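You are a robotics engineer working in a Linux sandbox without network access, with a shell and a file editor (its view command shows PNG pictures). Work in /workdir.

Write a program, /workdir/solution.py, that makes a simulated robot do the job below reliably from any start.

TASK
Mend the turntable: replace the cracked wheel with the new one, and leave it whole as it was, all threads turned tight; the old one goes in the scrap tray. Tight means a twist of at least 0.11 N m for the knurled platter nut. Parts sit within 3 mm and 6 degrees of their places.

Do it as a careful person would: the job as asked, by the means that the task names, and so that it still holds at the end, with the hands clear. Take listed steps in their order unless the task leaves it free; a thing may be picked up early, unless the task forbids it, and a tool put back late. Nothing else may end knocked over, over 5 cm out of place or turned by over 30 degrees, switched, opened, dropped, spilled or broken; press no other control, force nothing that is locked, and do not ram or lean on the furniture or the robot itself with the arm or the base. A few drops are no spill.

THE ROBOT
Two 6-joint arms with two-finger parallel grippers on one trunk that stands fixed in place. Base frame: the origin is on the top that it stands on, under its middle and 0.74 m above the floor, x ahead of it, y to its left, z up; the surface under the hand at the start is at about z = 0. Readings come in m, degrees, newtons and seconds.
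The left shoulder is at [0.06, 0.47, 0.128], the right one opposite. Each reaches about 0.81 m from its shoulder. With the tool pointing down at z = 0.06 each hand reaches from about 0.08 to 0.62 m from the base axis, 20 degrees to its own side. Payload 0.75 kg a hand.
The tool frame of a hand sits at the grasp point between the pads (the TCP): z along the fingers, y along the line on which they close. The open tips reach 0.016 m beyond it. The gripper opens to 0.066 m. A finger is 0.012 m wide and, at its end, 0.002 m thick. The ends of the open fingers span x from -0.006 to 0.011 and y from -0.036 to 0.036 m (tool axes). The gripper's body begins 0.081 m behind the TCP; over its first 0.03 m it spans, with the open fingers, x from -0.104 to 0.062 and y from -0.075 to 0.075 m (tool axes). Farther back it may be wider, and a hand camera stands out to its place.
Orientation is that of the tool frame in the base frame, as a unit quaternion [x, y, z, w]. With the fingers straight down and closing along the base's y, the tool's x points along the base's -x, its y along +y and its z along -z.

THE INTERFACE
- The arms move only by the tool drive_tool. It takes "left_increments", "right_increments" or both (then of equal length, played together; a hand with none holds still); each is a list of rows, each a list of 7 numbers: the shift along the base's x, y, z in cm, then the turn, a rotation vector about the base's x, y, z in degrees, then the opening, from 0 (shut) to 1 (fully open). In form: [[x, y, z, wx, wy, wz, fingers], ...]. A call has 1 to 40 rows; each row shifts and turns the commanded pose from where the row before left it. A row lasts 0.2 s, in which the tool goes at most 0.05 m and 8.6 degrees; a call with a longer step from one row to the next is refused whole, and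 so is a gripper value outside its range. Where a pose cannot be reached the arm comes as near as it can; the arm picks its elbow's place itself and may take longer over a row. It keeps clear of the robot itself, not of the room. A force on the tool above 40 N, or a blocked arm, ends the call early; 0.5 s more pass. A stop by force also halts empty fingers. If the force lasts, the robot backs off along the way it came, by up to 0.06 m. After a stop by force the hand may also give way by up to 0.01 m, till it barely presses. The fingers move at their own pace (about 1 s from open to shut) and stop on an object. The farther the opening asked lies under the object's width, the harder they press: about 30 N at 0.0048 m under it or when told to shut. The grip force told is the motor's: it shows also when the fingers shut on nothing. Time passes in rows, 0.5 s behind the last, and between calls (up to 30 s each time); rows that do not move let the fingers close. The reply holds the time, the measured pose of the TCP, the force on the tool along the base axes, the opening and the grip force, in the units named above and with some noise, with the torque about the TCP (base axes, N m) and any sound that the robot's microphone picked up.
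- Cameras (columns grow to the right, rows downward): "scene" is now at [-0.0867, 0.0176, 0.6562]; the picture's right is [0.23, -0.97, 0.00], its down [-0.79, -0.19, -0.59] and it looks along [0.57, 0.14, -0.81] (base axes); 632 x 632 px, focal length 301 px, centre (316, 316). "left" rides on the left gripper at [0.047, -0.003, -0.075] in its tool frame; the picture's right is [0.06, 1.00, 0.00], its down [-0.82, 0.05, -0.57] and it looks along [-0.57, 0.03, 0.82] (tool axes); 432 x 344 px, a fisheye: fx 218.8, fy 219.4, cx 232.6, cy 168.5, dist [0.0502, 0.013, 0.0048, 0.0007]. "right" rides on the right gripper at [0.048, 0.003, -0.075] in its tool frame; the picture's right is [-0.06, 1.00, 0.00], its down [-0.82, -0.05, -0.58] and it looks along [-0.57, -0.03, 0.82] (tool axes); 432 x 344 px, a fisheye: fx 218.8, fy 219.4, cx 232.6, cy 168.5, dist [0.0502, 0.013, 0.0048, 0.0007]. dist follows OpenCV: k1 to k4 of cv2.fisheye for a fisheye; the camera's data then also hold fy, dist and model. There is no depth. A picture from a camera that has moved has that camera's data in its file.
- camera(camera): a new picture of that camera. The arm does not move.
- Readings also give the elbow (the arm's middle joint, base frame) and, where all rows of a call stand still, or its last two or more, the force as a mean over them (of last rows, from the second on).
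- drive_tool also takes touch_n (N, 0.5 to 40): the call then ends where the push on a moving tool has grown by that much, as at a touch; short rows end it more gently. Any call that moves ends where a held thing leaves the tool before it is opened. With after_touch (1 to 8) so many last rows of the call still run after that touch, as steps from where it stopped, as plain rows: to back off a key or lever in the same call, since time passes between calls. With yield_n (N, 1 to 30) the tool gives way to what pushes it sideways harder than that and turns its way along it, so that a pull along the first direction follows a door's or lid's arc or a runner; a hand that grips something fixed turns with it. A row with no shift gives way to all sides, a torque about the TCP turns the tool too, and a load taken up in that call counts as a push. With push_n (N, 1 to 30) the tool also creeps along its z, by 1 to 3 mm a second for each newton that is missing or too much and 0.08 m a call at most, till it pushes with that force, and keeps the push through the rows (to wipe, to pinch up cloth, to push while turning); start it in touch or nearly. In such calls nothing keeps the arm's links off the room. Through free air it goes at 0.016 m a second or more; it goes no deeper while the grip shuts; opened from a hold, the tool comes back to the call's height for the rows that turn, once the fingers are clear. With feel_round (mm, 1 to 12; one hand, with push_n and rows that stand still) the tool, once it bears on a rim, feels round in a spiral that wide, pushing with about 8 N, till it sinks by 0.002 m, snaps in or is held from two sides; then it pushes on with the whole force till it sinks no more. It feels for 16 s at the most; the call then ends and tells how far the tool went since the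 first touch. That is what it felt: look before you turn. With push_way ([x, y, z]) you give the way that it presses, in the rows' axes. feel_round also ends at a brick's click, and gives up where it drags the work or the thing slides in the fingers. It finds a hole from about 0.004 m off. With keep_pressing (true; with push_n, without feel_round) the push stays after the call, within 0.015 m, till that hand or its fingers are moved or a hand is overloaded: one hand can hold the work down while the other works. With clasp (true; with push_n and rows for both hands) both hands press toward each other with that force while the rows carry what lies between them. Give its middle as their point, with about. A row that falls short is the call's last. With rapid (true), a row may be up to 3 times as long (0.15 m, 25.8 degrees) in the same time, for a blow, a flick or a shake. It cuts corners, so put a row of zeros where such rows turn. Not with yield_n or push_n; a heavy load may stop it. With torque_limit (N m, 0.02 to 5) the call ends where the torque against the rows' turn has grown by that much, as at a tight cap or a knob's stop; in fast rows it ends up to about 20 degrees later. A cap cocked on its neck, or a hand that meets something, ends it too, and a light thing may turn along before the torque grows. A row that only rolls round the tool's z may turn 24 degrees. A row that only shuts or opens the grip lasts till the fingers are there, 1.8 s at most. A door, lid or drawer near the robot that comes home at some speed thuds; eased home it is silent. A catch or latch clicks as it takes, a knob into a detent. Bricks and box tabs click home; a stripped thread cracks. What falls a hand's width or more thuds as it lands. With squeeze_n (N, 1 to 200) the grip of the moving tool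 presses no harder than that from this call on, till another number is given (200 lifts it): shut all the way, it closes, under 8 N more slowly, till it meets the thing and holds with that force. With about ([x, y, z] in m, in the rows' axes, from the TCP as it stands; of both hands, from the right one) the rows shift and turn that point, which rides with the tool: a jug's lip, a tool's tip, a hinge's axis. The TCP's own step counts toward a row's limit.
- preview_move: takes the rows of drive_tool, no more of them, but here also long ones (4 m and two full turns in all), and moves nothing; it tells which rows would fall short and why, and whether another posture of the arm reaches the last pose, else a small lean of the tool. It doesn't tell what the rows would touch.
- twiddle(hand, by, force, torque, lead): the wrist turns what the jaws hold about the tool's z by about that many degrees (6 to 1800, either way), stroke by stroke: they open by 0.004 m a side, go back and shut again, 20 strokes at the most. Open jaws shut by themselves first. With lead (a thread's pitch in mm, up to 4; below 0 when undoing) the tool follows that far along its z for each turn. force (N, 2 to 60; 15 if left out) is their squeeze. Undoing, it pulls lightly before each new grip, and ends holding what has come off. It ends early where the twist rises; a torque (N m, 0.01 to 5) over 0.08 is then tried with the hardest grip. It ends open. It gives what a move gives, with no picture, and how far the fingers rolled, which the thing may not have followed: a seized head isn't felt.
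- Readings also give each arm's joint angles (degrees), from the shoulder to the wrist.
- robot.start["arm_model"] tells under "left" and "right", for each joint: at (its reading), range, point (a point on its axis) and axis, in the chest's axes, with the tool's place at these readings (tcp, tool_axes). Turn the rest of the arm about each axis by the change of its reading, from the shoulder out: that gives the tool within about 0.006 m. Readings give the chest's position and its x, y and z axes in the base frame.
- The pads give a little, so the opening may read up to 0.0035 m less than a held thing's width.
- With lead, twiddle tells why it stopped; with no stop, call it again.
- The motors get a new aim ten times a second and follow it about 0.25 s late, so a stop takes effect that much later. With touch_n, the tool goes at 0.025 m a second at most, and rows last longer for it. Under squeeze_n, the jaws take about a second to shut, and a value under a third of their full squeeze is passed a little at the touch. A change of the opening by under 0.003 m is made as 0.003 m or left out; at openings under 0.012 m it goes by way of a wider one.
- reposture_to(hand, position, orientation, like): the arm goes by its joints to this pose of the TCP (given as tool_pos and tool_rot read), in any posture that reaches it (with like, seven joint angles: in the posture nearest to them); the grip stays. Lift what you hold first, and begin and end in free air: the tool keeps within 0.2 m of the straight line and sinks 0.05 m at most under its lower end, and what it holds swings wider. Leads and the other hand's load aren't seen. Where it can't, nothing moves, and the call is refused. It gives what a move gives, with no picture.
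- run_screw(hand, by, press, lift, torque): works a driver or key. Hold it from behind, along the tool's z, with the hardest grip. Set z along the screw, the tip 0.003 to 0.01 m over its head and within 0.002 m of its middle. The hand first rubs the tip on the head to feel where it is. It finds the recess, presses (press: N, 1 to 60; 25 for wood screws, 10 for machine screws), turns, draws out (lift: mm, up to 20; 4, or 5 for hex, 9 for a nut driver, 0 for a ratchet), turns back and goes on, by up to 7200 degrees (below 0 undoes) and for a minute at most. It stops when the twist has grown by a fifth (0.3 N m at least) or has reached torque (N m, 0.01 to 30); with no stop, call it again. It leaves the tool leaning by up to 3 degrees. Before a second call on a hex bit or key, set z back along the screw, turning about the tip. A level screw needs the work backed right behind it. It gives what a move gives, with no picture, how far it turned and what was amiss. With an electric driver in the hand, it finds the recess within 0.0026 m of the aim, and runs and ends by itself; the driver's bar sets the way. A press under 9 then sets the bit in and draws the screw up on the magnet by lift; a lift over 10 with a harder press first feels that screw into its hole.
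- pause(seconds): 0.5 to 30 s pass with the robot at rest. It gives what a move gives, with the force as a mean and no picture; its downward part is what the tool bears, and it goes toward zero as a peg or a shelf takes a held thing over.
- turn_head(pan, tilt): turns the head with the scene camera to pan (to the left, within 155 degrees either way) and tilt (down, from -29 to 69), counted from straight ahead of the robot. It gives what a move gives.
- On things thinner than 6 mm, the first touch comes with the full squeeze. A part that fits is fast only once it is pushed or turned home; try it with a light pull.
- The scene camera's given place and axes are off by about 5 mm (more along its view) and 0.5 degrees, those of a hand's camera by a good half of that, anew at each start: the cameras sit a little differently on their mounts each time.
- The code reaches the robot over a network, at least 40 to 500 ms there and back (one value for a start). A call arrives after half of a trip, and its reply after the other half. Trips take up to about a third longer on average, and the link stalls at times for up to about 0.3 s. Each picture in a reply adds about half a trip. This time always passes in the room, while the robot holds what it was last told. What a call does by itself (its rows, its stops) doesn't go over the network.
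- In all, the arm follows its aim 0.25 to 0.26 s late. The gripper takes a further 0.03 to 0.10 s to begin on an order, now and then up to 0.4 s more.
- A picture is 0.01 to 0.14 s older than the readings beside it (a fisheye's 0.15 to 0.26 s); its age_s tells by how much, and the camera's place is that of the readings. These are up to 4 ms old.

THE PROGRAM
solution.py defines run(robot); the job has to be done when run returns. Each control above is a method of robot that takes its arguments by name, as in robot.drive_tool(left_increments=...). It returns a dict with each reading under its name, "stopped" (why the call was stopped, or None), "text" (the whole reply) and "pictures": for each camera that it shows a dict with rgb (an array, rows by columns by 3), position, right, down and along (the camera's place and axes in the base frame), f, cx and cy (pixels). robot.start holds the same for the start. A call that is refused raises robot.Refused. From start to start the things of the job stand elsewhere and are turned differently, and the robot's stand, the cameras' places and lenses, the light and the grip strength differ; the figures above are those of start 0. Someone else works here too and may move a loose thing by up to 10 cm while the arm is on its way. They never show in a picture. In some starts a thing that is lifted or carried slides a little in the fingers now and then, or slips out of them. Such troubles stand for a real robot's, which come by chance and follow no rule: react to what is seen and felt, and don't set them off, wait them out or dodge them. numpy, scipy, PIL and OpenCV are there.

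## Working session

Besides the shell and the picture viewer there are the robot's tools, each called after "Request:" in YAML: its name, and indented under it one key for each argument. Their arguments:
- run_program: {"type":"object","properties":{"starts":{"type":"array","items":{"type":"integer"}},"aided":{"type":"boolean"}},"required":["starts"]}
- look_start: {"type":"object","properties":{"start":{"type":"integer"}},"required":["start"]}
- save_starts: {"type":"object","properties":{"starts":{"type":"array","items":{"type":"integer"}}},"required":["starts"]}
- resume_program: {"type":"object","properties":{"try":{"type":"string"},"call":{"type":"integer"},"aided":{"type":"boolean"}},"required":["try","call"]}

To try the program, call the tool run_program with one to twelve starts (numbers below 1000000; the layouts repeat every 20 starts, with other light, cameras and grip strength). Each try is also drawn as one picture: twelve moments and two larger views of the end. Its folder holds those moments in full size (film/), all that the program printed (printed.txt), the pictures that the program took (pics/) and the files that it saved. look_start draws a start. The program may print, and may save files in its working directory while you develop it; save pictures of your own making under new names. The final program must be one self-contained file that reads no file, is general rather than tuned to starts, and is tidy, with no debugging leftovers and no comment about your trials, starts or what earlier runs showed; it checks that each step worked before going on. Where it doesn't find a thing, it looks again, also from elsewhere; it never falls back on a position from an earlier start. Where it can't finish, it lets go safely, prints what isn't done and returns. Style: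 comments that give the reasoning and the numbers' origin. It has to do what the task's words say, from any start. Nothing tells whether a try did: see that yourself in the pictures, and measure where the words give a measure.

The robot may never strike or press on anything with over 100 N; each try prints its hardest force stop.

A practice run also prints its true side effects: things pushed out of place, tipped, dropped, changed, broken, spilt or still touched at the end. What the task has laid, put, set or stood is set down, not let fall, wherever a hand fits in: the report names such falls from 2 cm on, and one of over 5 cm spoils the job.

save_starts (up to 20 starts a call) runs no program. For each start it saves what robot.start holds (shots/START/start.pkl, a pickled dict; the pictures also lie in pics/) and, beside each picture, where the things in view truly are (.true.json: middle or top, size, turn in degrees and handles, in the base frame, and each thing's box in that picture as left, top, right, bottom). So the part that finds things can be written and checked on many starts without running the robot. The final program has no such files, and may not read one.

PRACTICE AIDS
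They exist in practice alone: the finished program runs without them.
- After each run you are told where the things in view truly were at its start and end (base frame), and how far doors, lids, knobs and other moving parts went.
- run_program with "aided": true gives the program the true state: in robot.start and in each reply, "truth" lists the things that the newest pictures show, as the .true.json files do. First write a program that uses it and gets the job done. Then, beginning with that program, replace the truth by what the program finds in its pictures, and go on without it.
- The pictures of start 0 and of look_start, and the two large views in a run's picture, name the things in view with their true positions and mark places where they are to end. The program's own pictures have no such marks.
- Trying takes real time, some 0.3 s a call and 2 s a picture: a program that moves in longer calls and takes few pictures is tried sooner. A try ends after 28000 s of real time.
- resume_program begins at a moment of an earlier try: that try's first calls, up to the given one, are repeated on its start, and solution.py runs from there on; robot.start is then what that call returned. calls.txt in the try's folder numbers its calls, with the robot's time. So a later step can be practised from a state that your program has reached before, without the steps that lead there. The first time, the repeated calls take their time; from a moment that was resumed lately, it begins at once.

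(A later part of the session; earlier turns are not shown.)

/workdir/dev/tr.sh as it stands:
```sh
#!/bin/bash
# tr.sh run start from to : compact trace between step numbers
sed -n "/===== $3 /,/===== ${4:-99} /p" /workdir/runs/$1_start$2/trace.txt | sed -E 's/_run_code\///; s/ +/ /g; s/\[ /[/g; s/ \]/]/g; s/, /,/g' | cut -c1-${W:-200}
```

```bash
cd /workdir; W=200 dev/tr.sh 014 16 7 99 | grep -v -E "^ fit [0-9]" | head -190
```

```text
===== 7 fit_platter call 262
 263 464.8 L fit_platter/travel/arrive n=32 p=[183.3 30.1 181.1] F=[0.2,-2.5,3.1] Tz=0.04 w=30.0 q6=4.2 
 264 466.1 L travel/arrive/creep n=3 p=[181.8 31.2 173.4] F=[0.2,-1.8,4.1] Tz=0.01 w=30.0 q6=4.2 
 creep miss [-0.78 -0.11 0.26]
 265 cam left _run_module_as_main/fit_platter/see_case
 TRUTH wheel cap (0.139,0.081,0.074) -94.0 0
 case [182.97 21.54] -95.1 tool in case [-25.05 -0.45 173.42] tilt [-0.83 0.64] offs [0. -0.04 -0.04 2.17 0.18 -1.7] shift [10.43 16.65 -0.21]
 266 468.5 L fit_platter/travel/arrive n=7 p=[184.8 31.3 178.] F=[-0.3,1.9,1.0] Tz=0.0 w=30.0 q6=3.5 
 267 469.8 L travel/arrive/creep n=2 p=[182.4 30.5 175.] F=[0.7,-1.6,2.4] Tz=-0.01 w=30.0 q6=3.4 
 268 470.8 L travel/arrive/creep n=2 p=[183.1 30.9 172.7] F=[0.7,-2.2,3.9] Tz=0.0 w=30.0 q6=3.4 
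 creep miss [-0.08 -0.26 1.2]
 269 cam left _run_module_as_main/fit_platter/see_case
 case [182.97 21.54] -95.1 tool in case [-24.66 0.59 172.62] tilt [-0.32 0.35] offs [0. -0.03 -0.03 2.01 0.32 -1.73] shift [9.67 15.91 -0.28]
 270 472.2 L take/reach_round/open n=1 p=[183.1 30.9 172.6] F=[-1.1,4.4,0.8] Tz=-0.01 w=54.0 q6=3.4 
 271 478.9 L reach_round/travel/arrive n=30 p=[339. 502. 92.8] F=[1.3,1.0,4.1] Tz=0.05 w=54.0 q6=5.7 
 272 480.2 L travel/arrive/creep n=3 p=[343. 505.5 85.2] F=[0.1,-0.1,3.5] Tz=0.03 w=54.0 q6=6.1 
 creep miss [0.37 0.23 1.]
 273 cam left take/reach_round/see_part
 part platter [352.24 521.58 0.] in tool [0.36 5.07 85.01] dz -0.4
 274 482.7 L reach_round/travel/arrive n=7 p=[346.1 513.8 75.] F=[1.5,0.3,3.4] Tz=0.01 w=54.0 q6=2.8 
 275 483.8 L travel/arrive/creep n=2 p=[345.1 512.5 71.6] F=[1.0,1.1,3.6] Tz=0.05 w=54.0 q6=3.0 
 creep miss [-0.35 -0.56 -0.42]
 276 cam left take/reach_round/see_part
 part platter [351.95 521.64 0.] in tool [2.61 -0.58 71.14] dz -0.6
 277 485.7 L take/reach_round/creep n=5 p=[343.7 511.1 49.3] F=[0.8,0.6,3.1] Tz=0.03 w=54.0 q6=3.2 
 creep miss [0.82 0.56 0.17]
 278 cam left take/reach_round/see_part
 part platter [351.77 521.58 0.] in tool [1.32 0.18 49.29] dz -0.2
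 279 487.1 L take/reach_round/creep n=2 p=[343.9 511. 45.1] F=[2.1,-0.4,4.4] Tz=0.06 w=54.0 q6=3.0 
 creep miss [0.45 0.5 -0.08]
 280 488.3 L take/grip/open n=1 p=[343.4 511.3 44.2] F=[2.0,-0.1,4.4] Tz=-0.02 w=36.3 q6=3.0 {'squeeze_n': 200} 
 281 489.9 L take/rise/go n=4 p=[342.5 510.1 54.2] F=[0.4,0.8,-7.9] Tz=-0.05 w=36.3 q6=3.6 
 282 cam left _run_module_as_main/fit_platter/fetch
 TRUTH platter (0.34,0.508,0.032) -8.0 0
 held True platter [1.1 0.23 43.92] tilt [1.48 0.05] off seat [-485.15 121.95 -51.67]
 283 498.9 L slide_on/travel/arrive n=40 p=[219.1 121.3 189.7] F=[-2.8,7.7,-6.4] Tz=0.01 w=36.3 q6=2.4 
 284 502.8 L slide_on/travel/arrive n=16 p=[192.5 27.1 175.3] F=[0.5,-1.2,0.4] Tz=-0.01 w=36.3 q6=1.9 
 285 504.0 L travel/arrive/creep n=3 p=[183.1 28.3 168.1] F=[0.1,-1.0,0.4] Tz=-0.03 w=36.3 q6=1.9 
 286 505.1 L travel/arrive/creep n=2 p=[183.3 30.6 164.6] F=[0.0,-0.2,-0.5] Tz=-0.02 w=36.3 q6=2.0 
 creep miss [-0.44 0.96 8.39]
 287 cam left fit_platter/fit_loosely/slide_on
 TRUTH platter (0.184,0.04,0.142) -92.0 1
 held True platter [1.24 0.17 44.08] tilt [1.37 -0.14] off seat [-0.2 0.48 58.5]
 288 506.4 L fit_loosely/slide_on/creep n=2 p=[182.8 30.6 164.1] F=[1.0,-1.7,0.6] Tz=0.0 w=36.3 q6=2.1 
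 creep miss [0.01 -0.16 -1.]
 289 cam left fit_platter/fit_loosely/slide_on
 TRUTH platter (0.183,0.04,0.142) -92.0 1
 held True platter [1.24 0.18 44.1] tilt [1.32 -0.11] off seat [-0.17 -0.01 57.98]
 290 507.7 L fit_loosely/slide_on/creep n=2 p=[182.6 30.9 159.7] F=[1.1,-1.3,0.2] Tz=0.02 w=36.3 q6=2.2 
 291 508.8 L fit_loosely/slide_on/creep n=2 p=[183.3 30.3 156.9] F=[-0.2,-1.0,-0.7] Tz=-0.03 w=36.3 q6=1.8 
 292 509.9 L fit_loosely/slide_on/creep n=2 p=[183.2 30.3 156.9] F=[0.7,-0.1,-1.2] Tz=-0.02 w=36.3 q6=1.8 
 creep miss [-0.42 0.12 2.26]
 293 510.9 L fit_loosely/slide_on/press n=2 p=[183.2 30.5 156.1] F=[1.5,-2.7,0.9] Tz=-0.04 w=36.3 q6=1.9 
 294 512.0 L fit_loosely/slide_on/press n=2 p=[183. 30.9 154.2] F=[0.9,-1.5,1.1] Tz=0.05 w=36.3 q6=1.9 
 295 513.0 L fit_loosely/slide_on/press n=2 p=[182.8 31.1 151.6] F=[0.8,-3.4,1.1] Tz=0.01 w=36.3 q6=1.9 
 296 514.1 L fit_loosely/slide_on/press n=2 p=[182.5 30.6 150.6] F=[1.3,-2.1,1.0] Tz=-0.02 w=36.3 q6=2.0 
 297 515.2 L fit_loosely/slide_on/press n=2 p=[182.5 30.8 148.6] F=[0.3,-2.0,0.2] Tz=-0.01 w=36.3 q6=2.0 
 298 516.2 L fit_loosely/slide_on/press n=2 p=[182.4 31.3 142.7] F=[1.6,-5.0,0.5] Tz=0.0 w=36.3 q6=2.0 
 299 517.3 L fit_loosely/slide_on/press n=2 p=[182.4 30.8 142.3] F=[1.7,-3.7,0.1] Tz=-0.01 w=36.3 q6=2.0 
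 300 518.4 L fit_loosely/slide_on/press n=2 p=[182.4 31.1 140.4] F=[1.6,-4.2,1.0] Tz=-0.02 w=36.3 q6=2.0 
 301 519.4 L fit_loosely/slide_on/press n=2 p=[182.2 31. 138.7] F=[1.3,-2.8,-0.1] Tz=0.0 w=36.3 q6=2.0 
 302 520.5 L fit_loosely/slide_on/press n=2 p=[182.3 30.7 138.5] F=[0.6,-2.1,2.5] Tz=-0.03 w=36.1 q6=2.0 
 303 521.6 L fit_loosely/slide_on/press n=2 p=[182.2 31. 136.2] F=[0.3,-2.5,0.6] Tz=-0.02 w=36.1 q6=2.0 
 304 522.7 L fit_loosely/slide_on/press n=2 p=[182.4 30.9 132.3] F=[-0.2,-0.2,-1.1] Tz=0.01 w=36.1 q6=1.8 
 305 523.7 L fit_loosely/slide_on/press n=2 p=[182.4 30.9 132.3] F=[-0.7,-0.2,0.2] Tz=-0.02 w=36.1 q6=1.8 
 306 524.8 L fit_loosely/slide_on/press n=2 p=[182.5 30.9 131.5] F=[-0.4,-0.5,1.6] Tz=-0.01 w=36.1 q6=1.8 
 307 526.0 L fit_loosely/slide_on/press n=2 p=[182.3 31. 129.8] F=[-0.5,-1.1,1.6] Tz=-0.02 w=36.1 q6=1.8 
 308 527.0 L fit_loosely/slide_on/press n=2 p=[182.2 31. 129.5] F=[-0.7,-1.3,7.5] Tz=0.01 w=36.1 q6=1.8 
 press True at [184.99 46.19 129.39] goal [185.12 45.86 124.69]
 proud 23.3
 309 531.8 L fit_platter/fit_loosely/feel n=2 p=[181.5 31.9 106.1] F=[-1.1,4.2,-0.9] Tz=0.01 w=36.1 q6=1.9 {'push_n': 8,'feel_round': 3.0} stopped in row 2 (left hand): it sank and bears again,or is h
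 proud -0.1
 310 533.1 L fit_loosely/let_go/relax n=3 p=[181.4 32. 106.1] F=[-0.4,0.5,-4.8] Tz=-0.03 w=36.1 q6=2.0 
 311 534.2 L fit_loosely/let_go/open n=1 p=[181.4 31.9 106.1] F=[-0.4,0.5,-3.1] Tz=-0.05 w=54.2 q6=1.9 
 312 536.3 L let_go/rise/go n=7 p=[181.9 31.5 136.2] F=[-0.3,-0.3,-3.7] Tz=-0.02 w=54.2 q6=3.7 
===== 8 place_nut call 312
 313 537.4 L take/reach_round/open n=1 p=[181.8 30.8 138.] F=[-0.3,-1.6,-4.9] Tz=-0.03 w=40.1 q6=3.6 
 314 542.6 L reach_round/travel/arrive n=23 p=[246.3 245.7 67.7] F=[0.5,-0.3,3.4] Tz=0.03 w=40.1 q6=-5.1 
 315 543.9 L travel/arrive/creep n=3 p=[244.1 247. 57.5] F=[1.6,-0.2,3.3] Tz=0.06 w=40.1 q6=-5.2 
 creep miss [0.15 -0.17 -0.42]
 316 cam left take/reach_round/see_part
 TRUTH platter (0.182,0.041,0.084) -91.0 0
 part nut [249.13 261.72 0.] in tool [1.44 1.32 58.35] dz 0.7
 317 546.3 L take/reach_round/creep n=7 p=[243. 248.8 22.3] F=[0.1,-0.9,3.3] Tz=0.03 w=40.1 q6=-5.1 
 creep miss [1.04 -0.56 -0.12]
 318 cam left take/reach_round/see_part
 part nut [249.03 262.26 0.] in tool [-0.55 0.64 22.56] dz 0.1
 319 547.6 L take/reach_round/creep n=2 p=[242.7 248.8 18.6] F=[-0.8,-0.1,3.4] Tz=0.01 w=40.1 q6=-5.5 
 320 548.7 L take/reach_round/creep n=2 p=[243.5 248.6 18.3] F=[1.1,-1.9,2.7] Tz=0.08 w=40.1 q6=-5.7 
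 creep miss [0.39 0.13 0.45]
 321 550.0 L take/grip/open n=1 p=[244.3 249. 18.1] F=[-0.7,0.5,2.1] Tz=0.07 w=21.6 q6=-5.1 {'squeeze_n': 200} 
 322 551.4 L take/rise/go n=4 p=[244.3 249.7 30.] F=[-0.4,-0.4,-5.9] Tz=-0.06 w=21.4 q6=-4.5 
 323 cam left _run_module_as_main/place_nut/fetch
 TRUTH knurled platter nut (0.244,0.255,0.019) -169.0 1
 held True nut [-0.24 0.04 18.85] tilt [0.53 0.26] off seat [-219.98 44.58 -94.17]
 324 560.4 L slide_on/travel/arrive n=40 p=[197.4 70.6 161.] F=[-3.5,7.8,-3.1] Tz=-0.01 w=21.6 q6=132.8 
 325 564.2 L slide_on/travel/arrive n=16 p=[189.2 28.5 146.] F=[-0.3,0.0,1.8] Tz=0.01 w=21.6 q6=165.9 
 326 565.6 L travel/arrive/creep n=3 p=[182.3 30.6 139.5] F=[0.5,-0.5,2.0] Tz=0.01 w=21.6 q6=165.9 
 327 566.8 L travel/arrive/creep n=3 p=[183.1 30.7 139.4] F=[-0.5,3.9,0.3] Tz=-0.02 w=21.6 q6=165.9 
 328 568.1 L travel/arrive/creep n=3 p=[183.7 31. 139.4] F=[0.6,2.5,0.0] Tz=0.02 w=21.6 q6=165.8 
 329 569.4 L travel/arrive/creep n=3 p=[182.9 30.8 139.5] F=[-0.3,1.5,0.2] Tz=0.0 w=21.6 q6=165.8 
 330 570.7 L travel/arrive/creep n=3 p=[182.9 30.8 139.5] F=[-0.2,2.5,0.2] Tz=-0.01 w=21.6 q6=165.8 
 creep miss [-0.13 1.59 8.19]
 331 cam left place_nut/slide_on/see_case
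 TRUTH knurled platter nut (0.184,0.038,0.128) -24.0 2
 case [182.97 21.54] -95.1 tool in case [-22.19 2.38 139.48] tilt [-3.41 0.09] offs [0. -0.01 -0.01 2.02 0.76 -1.67] shift [11.84 11.78 -0.05]
 held True nut [-0.28 -0.17 18.11] tilt [0.5 0.19] off seat [2.85 2.46 15.83]
 332 573.4 L slide_on/travel/arrive n=9 p=[182.9 34.7 154.2] F=[0.5,-1.4,2.8] Tz=0.05 w=21.6 q6=165.4 
 333 574.7 L travel/arrive/creep n=3 p=[180. 33.3 147.3] F=[-0.1,-0.8,2.0] Tz=0.04 w=21.6 q6=165.5 
 creep miss [0.66 0.59 -0.12]
 334 cam left place_nut/slide_on/see_case
 TRUTH knurled platter nut (0.181,0.04,0.136) -24.0 1
 case [182.97 21.54] -95.1 tool in case [-24.91 -0.39 147.06] tilt [-0.31 -0.05] offs [0. -0. -0.01 2.07 0.95 -1.55] shift [12.52 11.67 -0.17]
 held True nut [-0.07 -0.17 17.78] tilt [0.45 0.23] off seat [1.31 -0.34 23.68]
 335 576.3 L place_nut/slide_on/creep n=3 p=[179.7 35. 138.3] F=[-0.3,-0.9,2.9] Tz=0.06 w=21.6 q6=165.5 
 336 577.4 L place_nut/slide_on/creep n=2 p=[180.4 35.1 134.5] F=[1.0,-3.4,3.1] Tz=0.01 w=21.6 q6=165.5 
 creep miss [-0.01 -0.55 2.67]
 337 cam left place_nut/slide_on/see_case
 TRUTH knurled platter nut (0.182,0.042,0.123) -24.0 2
 case [182.97 21.54] -95.1 tool in case [-26.11 -0.41 134.22] tilt [-0.39 0.32] offs [0. 0. 0. 1.98 1.12 -1.57] shift [12. 10.34 -0.08]
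 held True nut [-0.22 -0.27 17.97] tilt [0.28 0.85] off seat [-0.07 -0.15 10.65]
 338 578.7 L place_nut/slide_on/creep n=2 p=[180.5 34.9 134.2] F=[1.4,-2.0,4.0] Tz=-0.01 w=21.6 q6=165.6 
 creep miss [0.05 0.13 -0.86]
 339 579.8 L place_nut/slide_on/press n=2 p=[180.7 34.7 132.7] F=[-0.4,-1.9,3.0] Tz=0.03 w=21.6 q6=165.6 
 340 580.9 L place_nut/slide_on/press n=2 p=[180.6 34.6 131.6] F=[1.3,-1.3,3.1] Tz=-0.01 w=21.6 q6=165.6 
 341 582.0 L place_nut/slide_on/press n=2 p=[181.2 34.6 130.6] F=[2.4,-4.4,11.3] Tz=0.02 w=21.6 q6=165.6 
 press True at [185.71 47.07 130.3] goal [185.06 47.55 127.88]
 342 583.7 L extra/strokes/roll_to n=5 p=[180.8 34.9 130.3] F=[0.0,-1.9,9.1] Tz=0.01 w=21.6 q6=57.1 
 343 585.4 L extra/strokes/roll_to n=5 p=[181. 35.1 129.6] F=[0.8,0.1,2.7] Tz=0.02 w=21.6 q6=-54.0 
 344 587.1 L extra/strokes/roll_to n=5 p=[181. 34.7 129.1] F=[-0.8,2.9,1.4] Tz=0.02 w=21.6 q6=-161.3 
 345 cam left _run_module_as_main/extra/see_case
 TRUTH knurled platter nut (0.182,0.041,0.118) 9.0 0
 case [182.97 21.54] -95.1 tool in case [-25.77 0.95 128.76] tilt [0.54 -0.07] offs [0. 0.01 0.01 2.08 1.3 -1.41] shift [13.17 9.77 -0.05]
 held True nut [-0.17 -0.07 17.53] tilt [0.06 1.43] off seat [0.62 0.78 5.63]
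 346 588.7 L _run_module_as_main/extra/relax n=3 p=[181.4 34.7 129.2] F=[0.9,-3.1,1.8] Tz=-0.02 w=21.6 q6=-161.7 
 347 589.7 L _run_module_as_main/extra/open n=1 p=[180. 34.6 128.8] F=[0.7,-2.1,0.6] Tz=-0.04 w=33.6 q6=-161.7 
 348 593.2 L _run_module_as_main/extra/roll_to n=14 p=[180.1 36. 132.3] F=[-1.6,9.2,-2.3] Tz=-0.03 w=33.6 q6=162.2 
 349 594.9 L _run_module_as_main/extra/open n=1 p=[181.1 36.5 132.2] F=[-1.8,5.5,0.0] Tz=-0.05 w=22.9 q6=162.3 {'squeeze_n': 8} 
 350 598.4 L extra/strokes/roll_to n=14 p=[180.9 35.7 130.1] F=[-1.1,5.6,-1.0] Tz=-0.01 w=22.3 q6=-161.8 
 351 cam left _run_module_as_main/extra/see_case
 TRUTH knurled platter nut (0.182,0.041,0.117) 57.0 0
 case [182.97 21.54] -95.1 tool in case [-26.66 0.45 130.1] tilt [1.2 -0.69] offs [0. 0.01 0.01 2.08 1.42 -1.32] shift [12.98 9.36 0.25]
 352 600.0 L _run_module_as_main/extra/relax n=3 p=[181. 35.8 130.1] F=[-0.6,-2.6,-0.3] Tz=-0.08 w=22.3 q6=-162.1 
 353 601.0 L _run_module_as_main/extra/open n=1 p=[180. 35.6 130.2] F=[0.6,-2.5,-0.6] Tz=-0.01 w=34.2 q6=-162.1 
 354 604.5 L _run_module_as_main/extra/roll_to n=14 p=[180.4 37.4 132.2] F=[-2.3,7.7,-2.8] Tz=0.0 w=34.2 q6=162.3 
 355 605.5 L _run_module_as_main/extra/creep n=2 p=[181.9 38. 129.9] F=[-0.1,1.6,2.0] Tz=0.01 w=34.2 q6=162.1 
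 356 606.6 L _run_module_as_main/extra/creep n=2 p=[179.4 37.2 129.5] F=[0.2,2.4,2.0] Tz=0.02 w=34.2 q6=162.2 
 creep miss [0.95 0.07 1.]
 357 608.3 L _run_module_as_main/extra/open n=1 p=[181.2 37.6 129.4] F=[0.4,-0.3,1.9] Tz=-0.05 w=22.5 q6=162.2 {'squeeze_n': 8} 
 358 611.7 L extra/strokes/roll_to n=14 p=[180.1 36.7 126.9] F=[-0.5,4.6,0.2] Tz=0.02 w=22.3 q6=-161.8 
 359 cam left _run_module_as_main/extra/see_case
 TRUTH knurled platter nut (0.182,0.041,0.116) 99.0 0
 case [182.97 21.54] -95.1 tool in case [-27.52 -0.35 126.72] tilt [1.33 0.03] offs [0. 0.01 0.01 2.12 1.51 -1.02] shift [13.21 8.93 0.21]
 360 613.3 L _run_module_as_main/extra/relax n=3 p=[180.2 36.8 126.9] F=[0.3,-0.1,0.8] Tz=-0.02 w=22.3 q6=-162.2 
 361 614.4 L _run_module_as_main/extra/open n=1 p=[179. 36.6 126.8] F=[-0.9,-0.8,0.7] Tz=0.0 w=34.2 q6=-162.2 
 362 617.9 L _run_module_as_main/extra/roll_to n=14 p=[178.1 37.5 128.5] F=[-3.1,7.1,-1.6] Tz=0.01 w=34.2 q6=162.0 
 363 619.8 L _run_module_as_main/extra/open n=1 p=[181.3 37.9 129.6] F=[-0.7,7.7,0.0] Tz=-0.02 w=22.7 q6=162.5 {'squeeze_n': 8} 
 364 623.2 L extra/strokes/roll_to n=14 p=[179.8 37.1 128.3] F=[-1.2,5.6,0.0] Tz=0.03 w=22.3 q6=-161.9 
 365 cam left _run_module_as_main/extra/see_case
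 TRUTH knurled platter nut (0.182,0.041,0.115) 146.0 0
 case [182.97 21.54] -95.1 tool in case [-27.8 -0.27 127.88] tilt [1.96 -0.8] offs [0. 0.01 0.01 2.15 1.57 -1.03] shift [13.81 8.72 -0.08]
 366 624.8 L _run_module_as_main/extra/relax n=3 p=[179.8 37.2 128.3] F=[0.7,0.3,0.6] Tz=-0.02 w=22.3 q6=-162.4 
 367 625.9 L _run_module_as_main/extra/open n=1 p=[178.8 37. 128.] F=[-0.5,1.4,-1.5] Tz=-0.02 w=34.2 q6=-162.3 
 368 629.5 L _run_module_as_main/extra/roll_to n=14 p=[178.8 37.8 130.6] F=[-1.5,7.9,-2.9] Tz=-0.03 w=34.2 q6=162.3 
 369 630.6 L _run_module_as_main/extra/creep n=2 p=[179. 37.4 127.1] F=[-0.6,2.8,0.4] Tz=0.04 w=34.2 q6=162.1 
 creep miss [-0.25 0.27 1.81]
 370 632.4 L _run_module_as_main/extra/open n=1 p=[180.9 37. 126.7] F=[-0.1,1.9,0.6] Tz=-0.04 w=22.7 q6=162.1 {'squeeze_n': 8} 
 371 635.9 L extra/strokes/roll_to n=14 p=[180. 36.7 123.3] F=[0.4,-0.5,-0.3] Tz=0.04 w=22.1 q6=-162.0 
 372 cam left _run_module_as_main/extra/see_case
 TRUTH platter (0.182,0.041,0.084) -94.0 0
 TRUTH knurled platter nut (0.182,0.041,0.114) -171.0 0
 case [182.97 21.54] -95.1 tool in case [-27.72 0.08 123.11] tilt [1.73 -0.23] offs [0. 0.01 0.01 2.19 1.56 -0.99] shift [14.01 9.03 0.19]
 373 637.4 L _run_module_as_main/extra/relax n=3 p=[180. 36.8 123.2] F=[0.0,-3.0,0.5] Tz=-0.06 w=21.8 q6=-162.4 
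 374 638.5 L _run_module_as_main/extra/open n=1 p=[178.9 36.4 123.4] F=[-0.8,1.5,-1.4] Tz=0.0 w=33.8 q6=-162.3 
 375 642.0 L _run_module_as_main/extra/roll_to n=14 p=[178.3 37.2 126.5] F=[-2.3,7.6,-2.7] Tz=-0.03 w=33.8 q6=162.1 
 376 643.9 L _run_module_as_main/extra/open n=1 p=[181.1 38. 126.5] F=[-1.9,8.8,0.1] Tz=-0.01 w=22.7 q6=162.9 {'squeeze_n': 8} 
 377 645.5 L extra/strokes/roll_to n=5 p=[182.9 34.5 126.3] F=[3.2,-6.7,1.7] Tz=0.0 w=22.5 q6=55.2 
 378 647.2 L extra/strokes/roll_to n=5 p=[179.9 34.2 125.3] F=[0.8,-2.6,0.3] Tz=0.0 w=22.5 q6=-55.4 
 379 648.9 L extra/strokes/roll_to n=5 p=[179.9 37.4 125.4] F=[-2.0,6.5,0.4] Tz=0.04 w=22.3 q6=-161.2 
 380 cam left _run_module_as_main/extra/see_case
 TRUTH platter (0.182,0.041,0.084) -57.0 0
 TRUTH knurled platter nut (0.182,0.041,0.113) -124.0 0
 case [182.97 21.54] -95.1 tool in case [-27.67 -0.66 125.2] tilt [2.48 -0.61] offs [0. 0.01 0.01 2.12 1.58 -1.11] shift [13.19 8.26 0.14]
 381 650.5 L _run_module_as_main/extra/relax n=3 p=[180. 37.4 125.4] F=[0.2,0.1,-0.4] Tz=-0.04 w=22.3 q6=-161.4 
 382 651.5 L _run_module_as_main/extra/open n=1 p=[179.8 37.4 125.4] F=[-0.9,-0.2,-1.2] Tz=0.01 w=34.2 q6=-161.4 
 383 655.0 L _run_module_as_main/extra/roll_to n=14 p=[178.6 38.3 127.9] F=[-1.6,6.7,-2.3] Tz=-0.04 w=34.2 q6=162.2 
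 384 656.1 L _run_module_as_main/extra/creep n=2 p=[178.6 38.9 123.7] F=[-1.2,3.7,0.0] Tz=0.01 w=34.2 q6=162.5 
 creep miss [-0.06 -0.73 2.5]
 385 658.0 L _run_module_as_main/extra/open n=1 p=[180.9 38.8 123.5] F=[-0.6,4.6,-0.3] Tz=-0.03 w=22.5 q6=162.3 {'squeeze_n': 8} 
 386 659.6 L extra/strokes/roll_to n=5 p=[183.7 34. 122.9] F=[4.8,-12.6,4.2] Tz=0.09 w=22.3 q6=55.5 
```

```bash
cd /workdir && W=420 dev/tr.sh 014 16 8 99 | grep -v -E "^ fit [0-9]" | tail -42 | cut -c1-330; echo; echo ======18;  W=200 dev/tr.sh 014 18 8 99 | grep -v -E "^ fit [0-9]" | tail -75
```

```text
 385 658.0 L _run_module_as_main/extra/open n=1 p=[180.9 38.8 123.5] F=[-0.6,4.6,-0.3] Tz=-0.03 w=22.5 q6=162.3 {'squeeze_n': 8} 
 386 659.6 L extra/strokes/roll_to n=5 p=[183.7 34. 122.9] F=[4.8,-12.6,4.2] Tz=0.09 w=22.3 q6=55.5 
 387 661.3 L extra/strokes/roll_to n=5 p=[179.8 34.6 122.5] F=[1.5,-6.2,-0.2] Tz=-0.01 w=22.5 q6=-55.1 
 388 663.5 L extra/strokes/roll_to n=5 p=[182. 35.2 123.8] F=[2.0,-1.4,0.1] Tz=0.04 w=21.8 q6=-162.3 
 389 cam left _run_module_as_main/extra/see_case
 TRUTH turntable case (0.178,0.02,0.057) -95.0 0
 TRUTH new wheel (0.137,0.086,0.065) -121.0 0
 TRUTH platter (0.18,0.045,0.084) -82.0 0
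 TRUTH knurled platter nut (0.18,0.046,0.113) -19.0 0
 case [182.97 21.54] -95.1 tool in case [-22.41 4.16 123.39] tilt [2.88 0.68] offs [0. 0.01 0.01 2.09 1.62 -1.36] shift [15.25 4.56 0.15]
 390 665.1 L _run_module_as_main/extra/relax n=3 p=[182. 35.5 123.8] F=[-1.1,4.6,-2.2] Tz=0.01 w=21.8 q6=-162.5 
 391 666.2 L _run_module_as_main/extra/open n=1 p=[180.3 35.5 124.3] F=[-0.3,3.8,-2.2] Tz=-0.01 w=33.8 q6=-162.7 
 392 669.6 L _run_module_as_main/extra/roll_to n=14 p=[177.9 34.5 128.1] F=[-1.0,7.4,-2.2] Tz=0.01 w=33.8 q6=162.1 
 393 672.4 L _run_module_as_main/extra/open n=1 p=[182. 35.9 128.1] F=[-1.4,7.7,-1.9] Tz=-0.05 w=0.0 q6=162.6 {'squeeze_n': 8} 
 394 674.0 L extra/strokes/roll_to n=5 p=[182.3 32.8 123.4] F=[2.1,-6.5,-0.2] Tz=-0.02 w=0.0 q6=55.2 
 395 675.7 L extra/strokes/roll_to n=5 p=[180.4 33. 122.2] F=[1.1,-0.3,-2.2] Tz=-0.01 w=0.0 q6=-55.3 
 396 677.4 L extra/strokes/roll_to n=5 p=[181.9 35.1 127.8] F=[-1.8,7.9,-2.7] Tz=0.01 w=0.0 q6=-161.6 
 397 cam left _run_module_as_main/extra/see_case
 TRUTH turntable case (0.18,-0.014,0.057) -94.0 0
 TRUTH new wheel (0.138,0.051,0.065) -121.0 0
 TRUTH platter (0.182,0.012,0.084) -77.0 0
 TRUTH knurled platter nut (0.182,0.012,0.113) -19.0 0
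 case [182.97 3.94] -95.1 tool in case [-55.14 -1.09 127.76] tilt [3.57 -0.06] offs [0. 0. 0.01 2.02 1.67 -1.57] shift [12.92 20. 0.41]
 398 679.0 L _run_module_as_main/extra/relax n=3 p=[180.8 34.6 128.] F=[-1.4,2.0,-2.6] Tz=0.0 w=0.0 q6=-161.8 
 399 680.2 L _run_module_as_main/extra/open n=1 p=[181.1 34.7 128.] F=[-0.2,3.0,-2.2] Tz=0.0 w=34.0 q6=-161.8 
 400 683.7 L _run_module_as_main/extra/roll_to n=14 p=[182. 36.7 131.9] F=[-1.3,7.1,-1.3] Tz=0.0 w=34.0 q6=162.6 
 401 684.8 L _run_module_as_main/extra/creep n=2 p=[181.9 36.6 125.2] F=[-2.0,7.9,-1.5] Tz=-0.02 w=34.0 q6=162.7 
 creep miss [0.03 -0.05 4.96]
 402 687.5 L _run_module_as_main/extra/open n=1 p=[181.9 36.6 125.2] F=[-1.8,7.0,-2.5] Tz=-0.01 w=0.0 q6=162.7 {'squeeze_n': 8} 
 403 689.3 L extra/strokes/roll_to n=5 p=[182.4 34.5 120.2] F=[2.4,-8.2,1.2] Tz=-0.05 w=0.0 q6=55.2 
 404 691.0 L extra/strokes/roll_to n=5 p=[180.5 34.6 117.6] F=[1.7,-3.7,-1.6] Tz=0.06 w=0.0 q6=-54.9 
 405 692.9 L extra/strokes/roll_to n=5 p=[181.9 37.3 123.] F=[-1.4,6.2,-2.3] Tz=0.02 w=0.0 q6=-161.1 
 406 cam left _run_module_as_main/extra/see_case
 case [182.97 3.94] -95.1 tool in case [-57.53 -1.11 123.07] tilt [2.76 0.31] offs [0. -0. 0. 1.95 1.72 -1.75] shift [12.89 19.92 0.49]
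 407 694.9 L _run_module_as_main/extra/open n=1 p=[182. 37.6 124.] F=[-2.6,7.2,-1.8] Tz=0.0 w=34.0 q6=-161.8 
 408 696.9 L _run_module_as_main/extra/roll_to n=7 p=[183.5 34.3 123.] F=[2.4,-5.5,1.0] Tz=0.01 w=34.0 q6=-0.3 
 409 700.6 L _run_module_as_main/extra n=0 p=[182.7 35.1 121.4] F=[1.3,-5.4,1.1] Tz=0.01 w=0.0 q6=-0.3 {'hand': 'left','by': 150,'torque': 0.16,'lead': 1} the jaws are shut,and hold nothing ['fingers rolled: 0.0','strokes: 0','stopped: the jaws are shut,and hold nothing']
 410 cam left _run_module_as_main/extra/see_case
 case [182.97 1.7] -95.1 tool in case [-56.45 -0.54 121.31] tilt [4.74 1.25] offs [0. -0.01 -0.01 2.02 1.38 -1.95] shift [12.36 20. 0.26]
 411 703.0 L extra/rise/go n=7 p=[183.1 34.9 155.1] F=[0.1,-0.8,-4.7] Tz=-0.01 w=0.0 q6=0.5 
 412 707.9 L overview/withdraw/go n=21 p=[301.3 455.3 233.4] F=[-5.5,-0.3,-3.7] Tz=-0.03 w=0.0 q6=7.4 
 413 cam scene _run_module_as_main/extra/overview

======18
 324 520.3 L extra/strokes/roll_to n=14 p=[237.3 134.8 128.7] F=[-2.8,4.8,0.5] Tz=0.05 w=22.3 q6=-162.1 
 325 cam left _run_module_as_main/extra/see_case
 TRUTH knurled platter nut (0.237,0.135,0.117) 112.0 0
 case [246.58 116.63] -64.8 tool in case [-27.83 -0.32 128.92] tilt [0.73 -0.96] offs [0. -0.03 -0.01 2.93 0.22 -0.23] shift [6.08 10.61 0.02]
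 326 521.7 L _run_module_as_main/extra/relax n=3 p=[237.2 134.8 128.7] F=[3.5,-3.8,0.4] Tz=-0.06 w=22.3 q6=-162.1 
 327 523.1 L _run_module_as_main/extra/open n=1 p=[237.4 134.9 128.7] F=[1.1,-1.1,1.0] Tz=0.01 w=34.3 q6=-162.1 
 328 526.5 L _run_module_as_main/extra/roll_to n=14 p=[234.9 136. 130.8] F=[-2.5,5.7,-2.4] Tz=-0.04 w=34.3 q6=162.1 
 329 527.5 L _run_module_as_main/extra/creep n=2 p=[235.3 136. 129.6] F=[0.7,-0.5,2.8] Tz=0.03 w=34.3 q6=162.5 
 creep miss [-0.36 -0.13 -0.43]
 330 529.3 L _run_module_as_main/extra/open n=1 p=[238.3 137.2 127.6] F=[3.0,-1.5,2.1] Tz=0.01 w=22.5 q6=162.6 {'squeeze_n': 8} 
 331 532.8 L extra/strokes/roll_to n=14 p=[235.8 136.4 125.1] F=[0.5,-0.2,0.0] Tz=0.05 w=22.1 q6=-162.0 
 332 cam left _run_module_as_main/extra/see_case
 TRUTH turntable case (0.247,0.112,0.057) -65.0 0
 TRUTH new wheel (0.178,0.149,0.065) 49.0 0
 TRUTH platter (0.236,0.136,0.084) -65.0 0
 TRUTH knurled platter nut (0.236,0.136,0.116) 157.0 0
 case [246.58 116.63] -64.8 tool in case [-29.34 -0.98 125.23] tilt [0.58 -0.27] offs [0. -0.03 -0.01 2.91 0.22 0.01] shift [6.29 9.92 0.04]
 333 534.2 L _run_module_as_main/extra/relax n=3 p=[235.8 136.5 125.1] F=[-1.2,2.6,-1.4] Tz=-0.04 w=22.1 q6=-162.2 
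 334 535.3 L _run_module_as_main/extra/open n=1 p=[235.3 136.7 125.1] F=[-0.7,1.7,-0.6] Tz=-0.02 w=34.0 q6=-162.2 
 335 538.7 L _run_module_as_main/extra/roll_to n=14 p=[233.1 136.6 125.7] F=[-2.9,2.7,-1.0] Tz=0.0 w=34.0 q6=162.1 
 336 540.3 L _run_module_as_main/extra/open n=1 p=[237.6 138.3 125.7] F=[-0.3,4.6,-0.1] Tz=0.02 w=23.5 q6=162.5 {'squeeze_n': 8} 
 337 543.7 L extra/strokes/roll_to n=14 p=[235.4 137.1 124.2] F=[-0.6,3.7,-1.5] Tz=0.03 w=22.3 q6=-162.2 
 338 cam left _run_module_as_main/extra/see_case
 TRUTH turntable case (0.247,0.113,0.057) -65.0 0
 TRUTH new wheel (0.177,0.15,0.065) 49.0 0
 TRUTH platter (0.236,0.137,0.084) -65.0 0
 TRUTH knurled platter nut (0.236,0.137,0.115) -112.0 0
 case [246.58 116.63] -64.8 tool in case [-28.91 -0.66 124.48] tilt [0.73 -1.01] offs [0. -0.03 -0.01 2.91 0.29 0.07] shift [7.22 8.85 0.09]
 339 545.1 L _run_module_as_main/extra/relax n=3 p=[235.4 137.2 124.2] F=[1.5,-0.2,-0.3] Tz=-0.02 w=21.9 q6=-162.5 
 340 546.1 L _run_module_as_main/extra/open n=1 p=[234.5 136.8 124.2] F=[0.8,-1.2,0.2] Tz=-0.03 w=33.8 q6=-162.1 
 341 549.5 L _run_module_as_main/extra/roll_to n=14 p=[232.7 137.9 124.5] F=[-1.9,5.3,-1.0] Tz=-0.03 w=33.8 q6=161.8 
 342 550.6 L _run_module_as_main/extra/creep n=2 p=[232.8 137.9 120.1] F=[-0.9,2.0,1.9] Tz=0.05 w=33.8 q6=161.9 
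 creep miss [-0.06 -0.13 2.75]
 343 556.2 L _run_module_as_main/extra/open n=1 p=[234.3 138.1 120.3] F=[2.4,-2.6,6.0] Tz=0.03 w=29.2 q6=162.3 {'squeeze_n': 8} 
 344 560.2 L extra/strokes/roll_to n=14 p=[239.7 133.5 122.5] F=[8.0,-8.2,2.2] Tz=0.13 w=0.0 q6=-162.4 
 345 cam left _run_module_as_main/extra/see_case
 TRUTH turntable case (0.234,0.123,0.057) -64.0 0
 TRUTH new wheel (0.165,0.158,0.065) 51.0 0
 TRUTH platter (0.223,0.147,0.084) 114.0 0
 TRUTH knurled platter nut (0.223,0.146,0.115) 118.0 0
 case [246.58 116.63] -64.8 tool in case [-10.42 8.46 123.07] tilt [1.84 -0.18] offs [0. -0.04 -0.02 2.85 0.21 -0.43] shift [18.67 -0.28 0.42]
 346 561.8 L _run_module_as_main/extra/relax n=3 p=[239.5 133.6 122.9] F=[1.3,-2.4,0.1] Tz=0.02 w=0.0 q6=-162.7 
 347 563.1 L _run_module_as_main/extra/open n=1 p=[238.6 133.1 122.8] F=[1.1,-1.1,-0.4] Tz=-0.01 w=34.0 q6=-162.7 
 348 566.5 L _run_module_as_main/extra/roll_to n=14 p=[257.9 145.7 128.] F=[6.4,9.3,1.8] Tz=-0.09 w=32.4 q6=161.1 
 349 568.6 L _run_module_as_main/extra/open n=1 p=[238.3 134.3 127.5] F=[-1.6,2.0,0.9] Tz=-0.03 w=0.0 q6=162.5 {'squeeze_n': 8} 
 350 570.2 L extra/strokes/roll_to n=5 p=[237.4 127.6 126.3] F=[3.8,-10.6,2.3] Tz=0.07 w=0.0 q6=56.0 
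 351 571.8 L extra/strokes/roll_to n=5 p=[238.7 130.1 126.2] F=[2.3,-3.5,-0.1] Tz=0.0 w=0.0 q6=-56.1 
 352 573.4 L extra/strokes/roll_to n=5 p=[236.7 133.3 126.6] F=[-2.1,4.9,-0.9] Tz=0.02 w=0.0 q6=-161.7 
 353 cam left _run_module_as_main/extra/see_case
 TRUTH knurled platter nut (0.223,0.146,0.114) -113.0 0
 case [246.58 116.63] -64.8 tool in case [-11.32 5.48 127.16] tilt [2.37 -0.96] offs [0. -0.05 -0.02 2.8 0.12 -0.63] shift [18.31 -0.27 0.2]
 354 574.8 L _run_module_as_main/extra/relax n=3 p=[236.5 133.6 126.5] F=[2.0,-2.9,-1.3] Tz=-0.03 w=0.0 q6=-162.0 
 355 576.0 L _run_module_as_main/extra/open n=1 p=[234.5 133.5 126.7] F=[-0.7,1.0,-2.1] Tz=0.03 w=34.0 q6=-161.7 
 356 579.4 L _run_module_as_main/extra/roll_to n=14 p=[255.4 144.6 131.9] F=[5.7,7.9,0.6] Tz=-0.1 w=32.9 q6=161.3 
 357 580.5 L _run_module_as_main/extra/creep n=2 p=[255.8 141.8 132.6] F=[0.6,0.8,6.2] Tz=0.09 w=33.8 q6=161.4 
 358 581.5 L _run_module_as_main/extra/creep n=2 p=[256.2 142.2 132.2] F=[2.5,-3.5,9.2] Tz=0.1 w=33.8 q6=161.7 
 359 582.5 L _run_module_as_main/extra/creep n=2 p=[257.3 144.8 129.9] F=[4.3,-3.9,11.1] Tz=0.08 w=33.4 q6=161.7 
 360 583.5 L _run_module_as_main/extra/creep n=2 p=[257.8 145.5 129.1] F=[4.8,-3.8,11.2] Tz=0.11 w=33.4 q6=161.7 
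 361 584.5 L _run_module_as_main/extra/creep n=2 p=[257.8 146.5 128.8] F=[7.4,-5.4,14.6] Tz=0.11 w=33.1 q6=161.8 
Traceback (most recent call last):
 File "solution.py",line 1561,in run
 extra(job)
 ~~~~~^^^^^
 File "solution.py",line 1583,in extra
 if k % 2: h.creep(h.position - 0.0018 * UP)
 ~~~~~~~^^^^^^^^^^^^^^^^^^^^^^^^^^
 File "solution.py",line 1493,in w
 r = f(self,*a,**k); after(self,r,*a,**k); return r
 File "solution.py",line 800,in creep
 raise Trouble(f"the {self.side} hand has met something on its way down")
<run_path>.Trouble: the left hand has met something on its way down

 362 cam left _run_module_as_main
 TRUTH knurled platter nut (0.223,0.146,0.114) 47.0 0
 363 cam scene _run_module_as_main
```

```bash
cd /workdir && W=460 dev/tr.sh 014 3 8 99 | grep -v -E "^ fit [0-9]" | grep -E "roll_to|TRUTH|twiddle|by|open" | tail -42 | cut -c1-460;  echo ====; W=200 dev/tr.sh 014 0 6 8 | grep -v -E "^ fit [0-9]|recover" | grep -E "feel|TROUB|HEARD|press True|TRUTH|held|proud|stopped" | cut -c1-260
```

```text
 454 789.2 L extra/strokes/roll_to n=14 p=[383.8 109.6 122.3] F=[-0.3,1.7,1.8] Tz=0.03 w=21.8 q6=-161.1 
 TRUTH platter (0.386,0.113,0.084) -90.0 0
 TRUTH knurled platter nut (0.386,0.113,0.114) -142.0 0
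 457 792.3 L _run_module_as_main/extra/open n=1 p=[385.3 110.6 122.7] F=[3.1,-2.7,-0.6] Tz=-0.02 w=33.9 q6=-161.5 
 458 795.8 L _run_module_as_main/extra/roll_to n=14 p=[382.9 108.2 126.1] F=[1.6,-2.1,0.8] Tz=-0.02 w=33.9 q6=161.3 
 459 797.6 L _run_module_as_main/extra/open n=1 p=[384. 108.5 126.2] F=[0.1,0.6,0.2] Tz=-0.03 w=22.7 q6=162.0 {'squeeze_n': 8} 
 460 799.4 L extra/strokes/roll_to n=5 p=[383. 109.5 126.5] F=[-2.7,4.3,-0.7] Tz=0.06 w=22.4 q6=55.4 
 461 801.4 L extra/strokes/roll_to n=5 p=[383.3 109.3 126.2] F=[3.1,-4.4,6.8] Tz=0.01 w=22.7 q6=-54.3 
 462 803.1 L extra/strokes/roll_to n=5 p=[383.1 110.2 125.3] F=[0.4,0.0,-0.3] Tz=0.01 w=22.4 q6=-162.3 
 TRUTH platter (0.386,0.113,0.084) -74.0 0
 TRUTH knurled platter nut (0.386,0.113,0.113) -96.0 0
 465 806.2 L _run_module_as_main/extra/open n=1 p=[383.1 110.2 125.3] F=[5.0,-5.3,1.2] Tz=0.02 w=34.4 q6=-162.7 
 466 809.8 L _run_module_as_main/extra/roll_to n=14 p=[382.4 108.7 128.2] F=[4.1,-6.1,2.2] Tz=0.03 w=34.4 q6=161.2 
 468 813.0 L _run_module_as_main/extra/open n=1 p=[382.8 110.8 123.1] F=[2.1,-2.0,-0.2] Tz=-0.03 w=22.7 q6=160.7 {'squeeze_n': 8} 
 469 814.7 L extra/strokes/roll_to n=5 p=[384.8 110. 124.] F=[1.1,-0.9,-0.1] Tz=0.04 w=22.1 q6=54.5 
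 470 816.6 L extra/strokes/roll_to n=5 p=[382.9 108.6 123.2] F=[5.6,-6.0,5.7] Tz=0.05 w=22.7 q6=-54.5 
 471 818.9 L extra/strokes/roll_to n=5 p=[383.7 109.4 122.7] F=[4.9,-4.6,-0.8] Tz=0.2 w=23.5 q6=-161.7 
 TRUTH platter (0.385,0.113,0.084) -83.0 0
 TRUTH knurled platter nut (0.386,0.113,0.113) 5.0 0
 474 822.1 L _run_module_as_main/extra/open n=1 p=[384.7 109.6 122.9] F=[5.5,-6.7,0.2] Tz=-0.01 w=34.2 q6=-161.3 
 475 825.8 L _run_module_as_main/extra/roll_to n=14 p=[382.8 107. 127.9] F=[2.6,-1.9,0.1] Tz=0.01 w=34.2 q6=161.6 
 476 827.7 L _run_module_as_main/extra/open n=1 p=[383.7 108.6 125.2] F=[1.1,-1.2,-0.3] Tz=-0.01 w=22.7 q6=161.7 {'squeeze_n': 8} 
 477 829.9 L extra/strokes/roll_to n=5 p=[372.2 108.9 126.5] F=[-9.4,7.7,0.2] Tz=0.09 w=17.1 q6=55.0 
 478 832.3 L extra/strokes/roll_to n=5 p=[383.7 117.1 128.] F=[-1.6,2.4,-1.2] Tz=-0.01 w=0.0 q6=-25.2 stopped in row 4 (left hand): the held thing left the tool; the commanded pose is now the measured one ['stopped in row 4 (left hand): the held thing left the tool; the commanded pose is now the measured one']
 479 834.3 L extra/strokes/roll_to n=6 p=[384.8 121.1 129.9] F=[-6.5,8.4,-0.1] Tz=0.03 w=0.0 q6=-162.0 
 TRUTH turntable case (0.397,0.081,0.057) -85.0 0
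 TRUTH new wheel (0.345,0.139,0.065) -7.0 0
 TRUTH platter (0.394,0.107,0.084) -78.0 0
 TRUTH knurled platter nut (0.395,0.107,0.113) -2.0 0
 482 837.5 L _run_module_as_main/extra/open n=1 p=[384.7 121.1 138.6] F=[-3.9,4.4,-0.7] Tz=0.01 w=33.9 q6=-162.5 
 483 841.1 L _run_module_as_main/extra/roll_to n=14 p=[384. 121.1 138.4] F=[-6.0,6.7,-2.9] Tz=-0.08 w=33.9 q6=162.1 
 489 849.8 L _run_module_as_main/extra/open n=1 p=[384.6 121.5 134.] F=[-1.4,1.7,1.5] Tz=-0.02 w=0.0 q6=162.1 {'squeeze_n': 8} 
 490 851.5 L extra/strokes/roll_to n=5 p=[386.1 121. 126.] F=[6.3,-6.9,1.7] Tz=-0.01 w=0.0 q6=55.2 
 491 853.3 L extra/strokes/roll_to n=5 p=[386.4 121.7 123.2] F=[7.1,-7.5,1.0] Tz=0.01 w=0.0 q6=-54.7 
 492 855.1 L extra/strokes/roll_to n=5 p=[383.5 122.1 131.5] F=[-4.4,3.8,-1.0] Tz=-0.01 w=0.0 q6=-162.5 
 494 857.2 L _run_module_as_main/extra/open n=1 p=[390.4 134.2 132.3] F=[-6.3,13.3,8.2] Tz=-0.17 w=32.5 q6=-163.5 
 495 859.6 L _run_module_as_main/extra/roll_to n=7 p=[386.3 121.8 130.1] F=[4.0,-4.0,2.0] Tz=0.02 w=33.9 q6=1.0 
 496 863.0 L _run_module_as_main/extra n=0 p=[385.6 122.1 129.9] F=[-0.5,1.7,0.4] Tz=-0.02 w=0.0 q6=1.6 {'hand': 'left','by': 150,'torque': 0.16,'lead': 1} the jaws are shut,and hold nothing ['fingers rolled: 0.0','strokes: 0','stopped: the jaws are shut,and hold nothing']
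 TRUTH turntable case (0.403,0.076,0.057) -86.0 0
 TRUTH new wheel (0.352,0.135,0.065) -8.0 0
 TRUTH platter (0.4,0.102,0.084) -80.0 0
 TRUTH knurled platter nut (0.401,0.102,0.113) -3.0 0
====
 TRUTH new wheel (0.181,0.197,0.065) 118.0 0
 TRUTH wheel cap (0.232,0.284,0.076) -171.0 1
 held True cap [2.28 -0.02 17.23] tilt [-0.22 0.83] off seat [-21.72 98.12 2.32]
 TRUTH wheel cap (0.18,0.199,0.094) 104.0 1
 TRUTH wheel cap (0.181,0.196,0.095) 105.0 1
 TRUTH wheel cap (0.181,0.196,0.086) 104.0 1
 press True at [174.29 191.39 90.37] goal [174.13 191.53 89.24]
 304 583.3 L _run_module_as_main/fit_cap/feel n=2 p=[178. 194.7 88.7] F=[6.1,-4.4,9.3] Tz=0.0 w=12.7 q6=-66.4 {'push_n': 26,'feel_round': 3.0} ['the left tool went since the first touch: [-0.0006,0.00
TROUBLE the cap does not snap on ['fit_cap']
 TRUTH wheel cap (0.31,0.468,0.216) -122.0 1
 held True cap [3.19 -0.11 15.41] tilt [-0.41 1.03] off seat [-93.99 289.12 142.23]
 TRUTH wheel cap (0.18,0.194,0.093) 104.0 1
 TRUTH wheel cap (0.18,0.196,0.084) 104.0 1
 press True at [174.17 191.66 87.08] goal [173.5 190.86 85.9]
 322 631.8 L _run_module_as_main/fit_cap/feel n=2 p=[178.2 195.6 88.7] F=[-2.6,0.9,10.4] Tz=0.03 w=12.7 q6=-68.4 {'push_n': 26,'feel_round': 3.0} ['the left tool went since the first touch: [-0.0001,0
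TROUBLE the cap does not snap on ['fit_cap']
 TRUTH wheel cap (0.312,0.472,0.213) -118.0 1
 held True cap [3.26 -0.07 14.17] tilt [-0.24 0.9] off seat [-94.23 293.36 140.91]
 TRUTH wheel cap (0.179,0.195,0.092) 108.0 1
 TRUTH wheel cap (0.18,0.196,0.082) 108.0 1
 press True at [174.49 191.71 87.17] goal [173.23 190.77 85.27]
 HEARD 'snap'
 343 675.5 L _run_module_as_main/fit_cap/feel n=2 p=[178.2 195.8 86.4] F=[-1.0,0.0,5.9] Tz=-0.04 w=12.7 q6=-69.2 {'push_n': 26,'feel_round': 3.0} stopped in row 2 (left hand): it sank and bears again,
 TRUTH wheel cap (0.181,0.197,0.074) 106.0 0
 TRUTH platter (0.364,0.514,0.031) 23.0 0
 held True platter [2.26 0.16 45.16] tilt [0.53 0.27] off seat [-122.43 312.04 -52.63]
 366 715.8 L slide_on/travel/arrive n=40 p=[368.4 514.2 161.8] F=[0.4,0.3,0.5] Tz=-0.03 w=0.0 q6=-0.4 stopped in row 9 (left hand): the held thing left the tool; the commanded pose is now the measured
TROUBLE stopped in row 9 (left hand): the held thing left the tool; the commanded pose is now the measured one ['fit_platter','fit_loosely','slide_on','travel','arrive','drive']
 TRUTH platter (0.37,0.526,0.022) 22.0 0
 TRUTH platter (0.367,0.525,0.031) 24.0 1
 held True platter [2.02 0. 43.93] tilt [0.12 0.5] off seat [-127.25 320.89 -52.94]
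 TRUTH platter (0.24,0.205,0.151) -44.0 0
 held True platter [2.29 -0.13 44.04] tilt [0.33 0.19] off seat [0.08 0.42 67.06]
 TRUTH platter (0.24,0.205,0.14) -44.0 0
 held True platter [2.29 -0.11 44.04] tilt [0.34 0.19] off seat [0.16 -0.42 56.97]
 press True at [236.51 200.78 106.02] goal [236.28 200.24 103.51]
 proud -0.0
 proud -0.0
```

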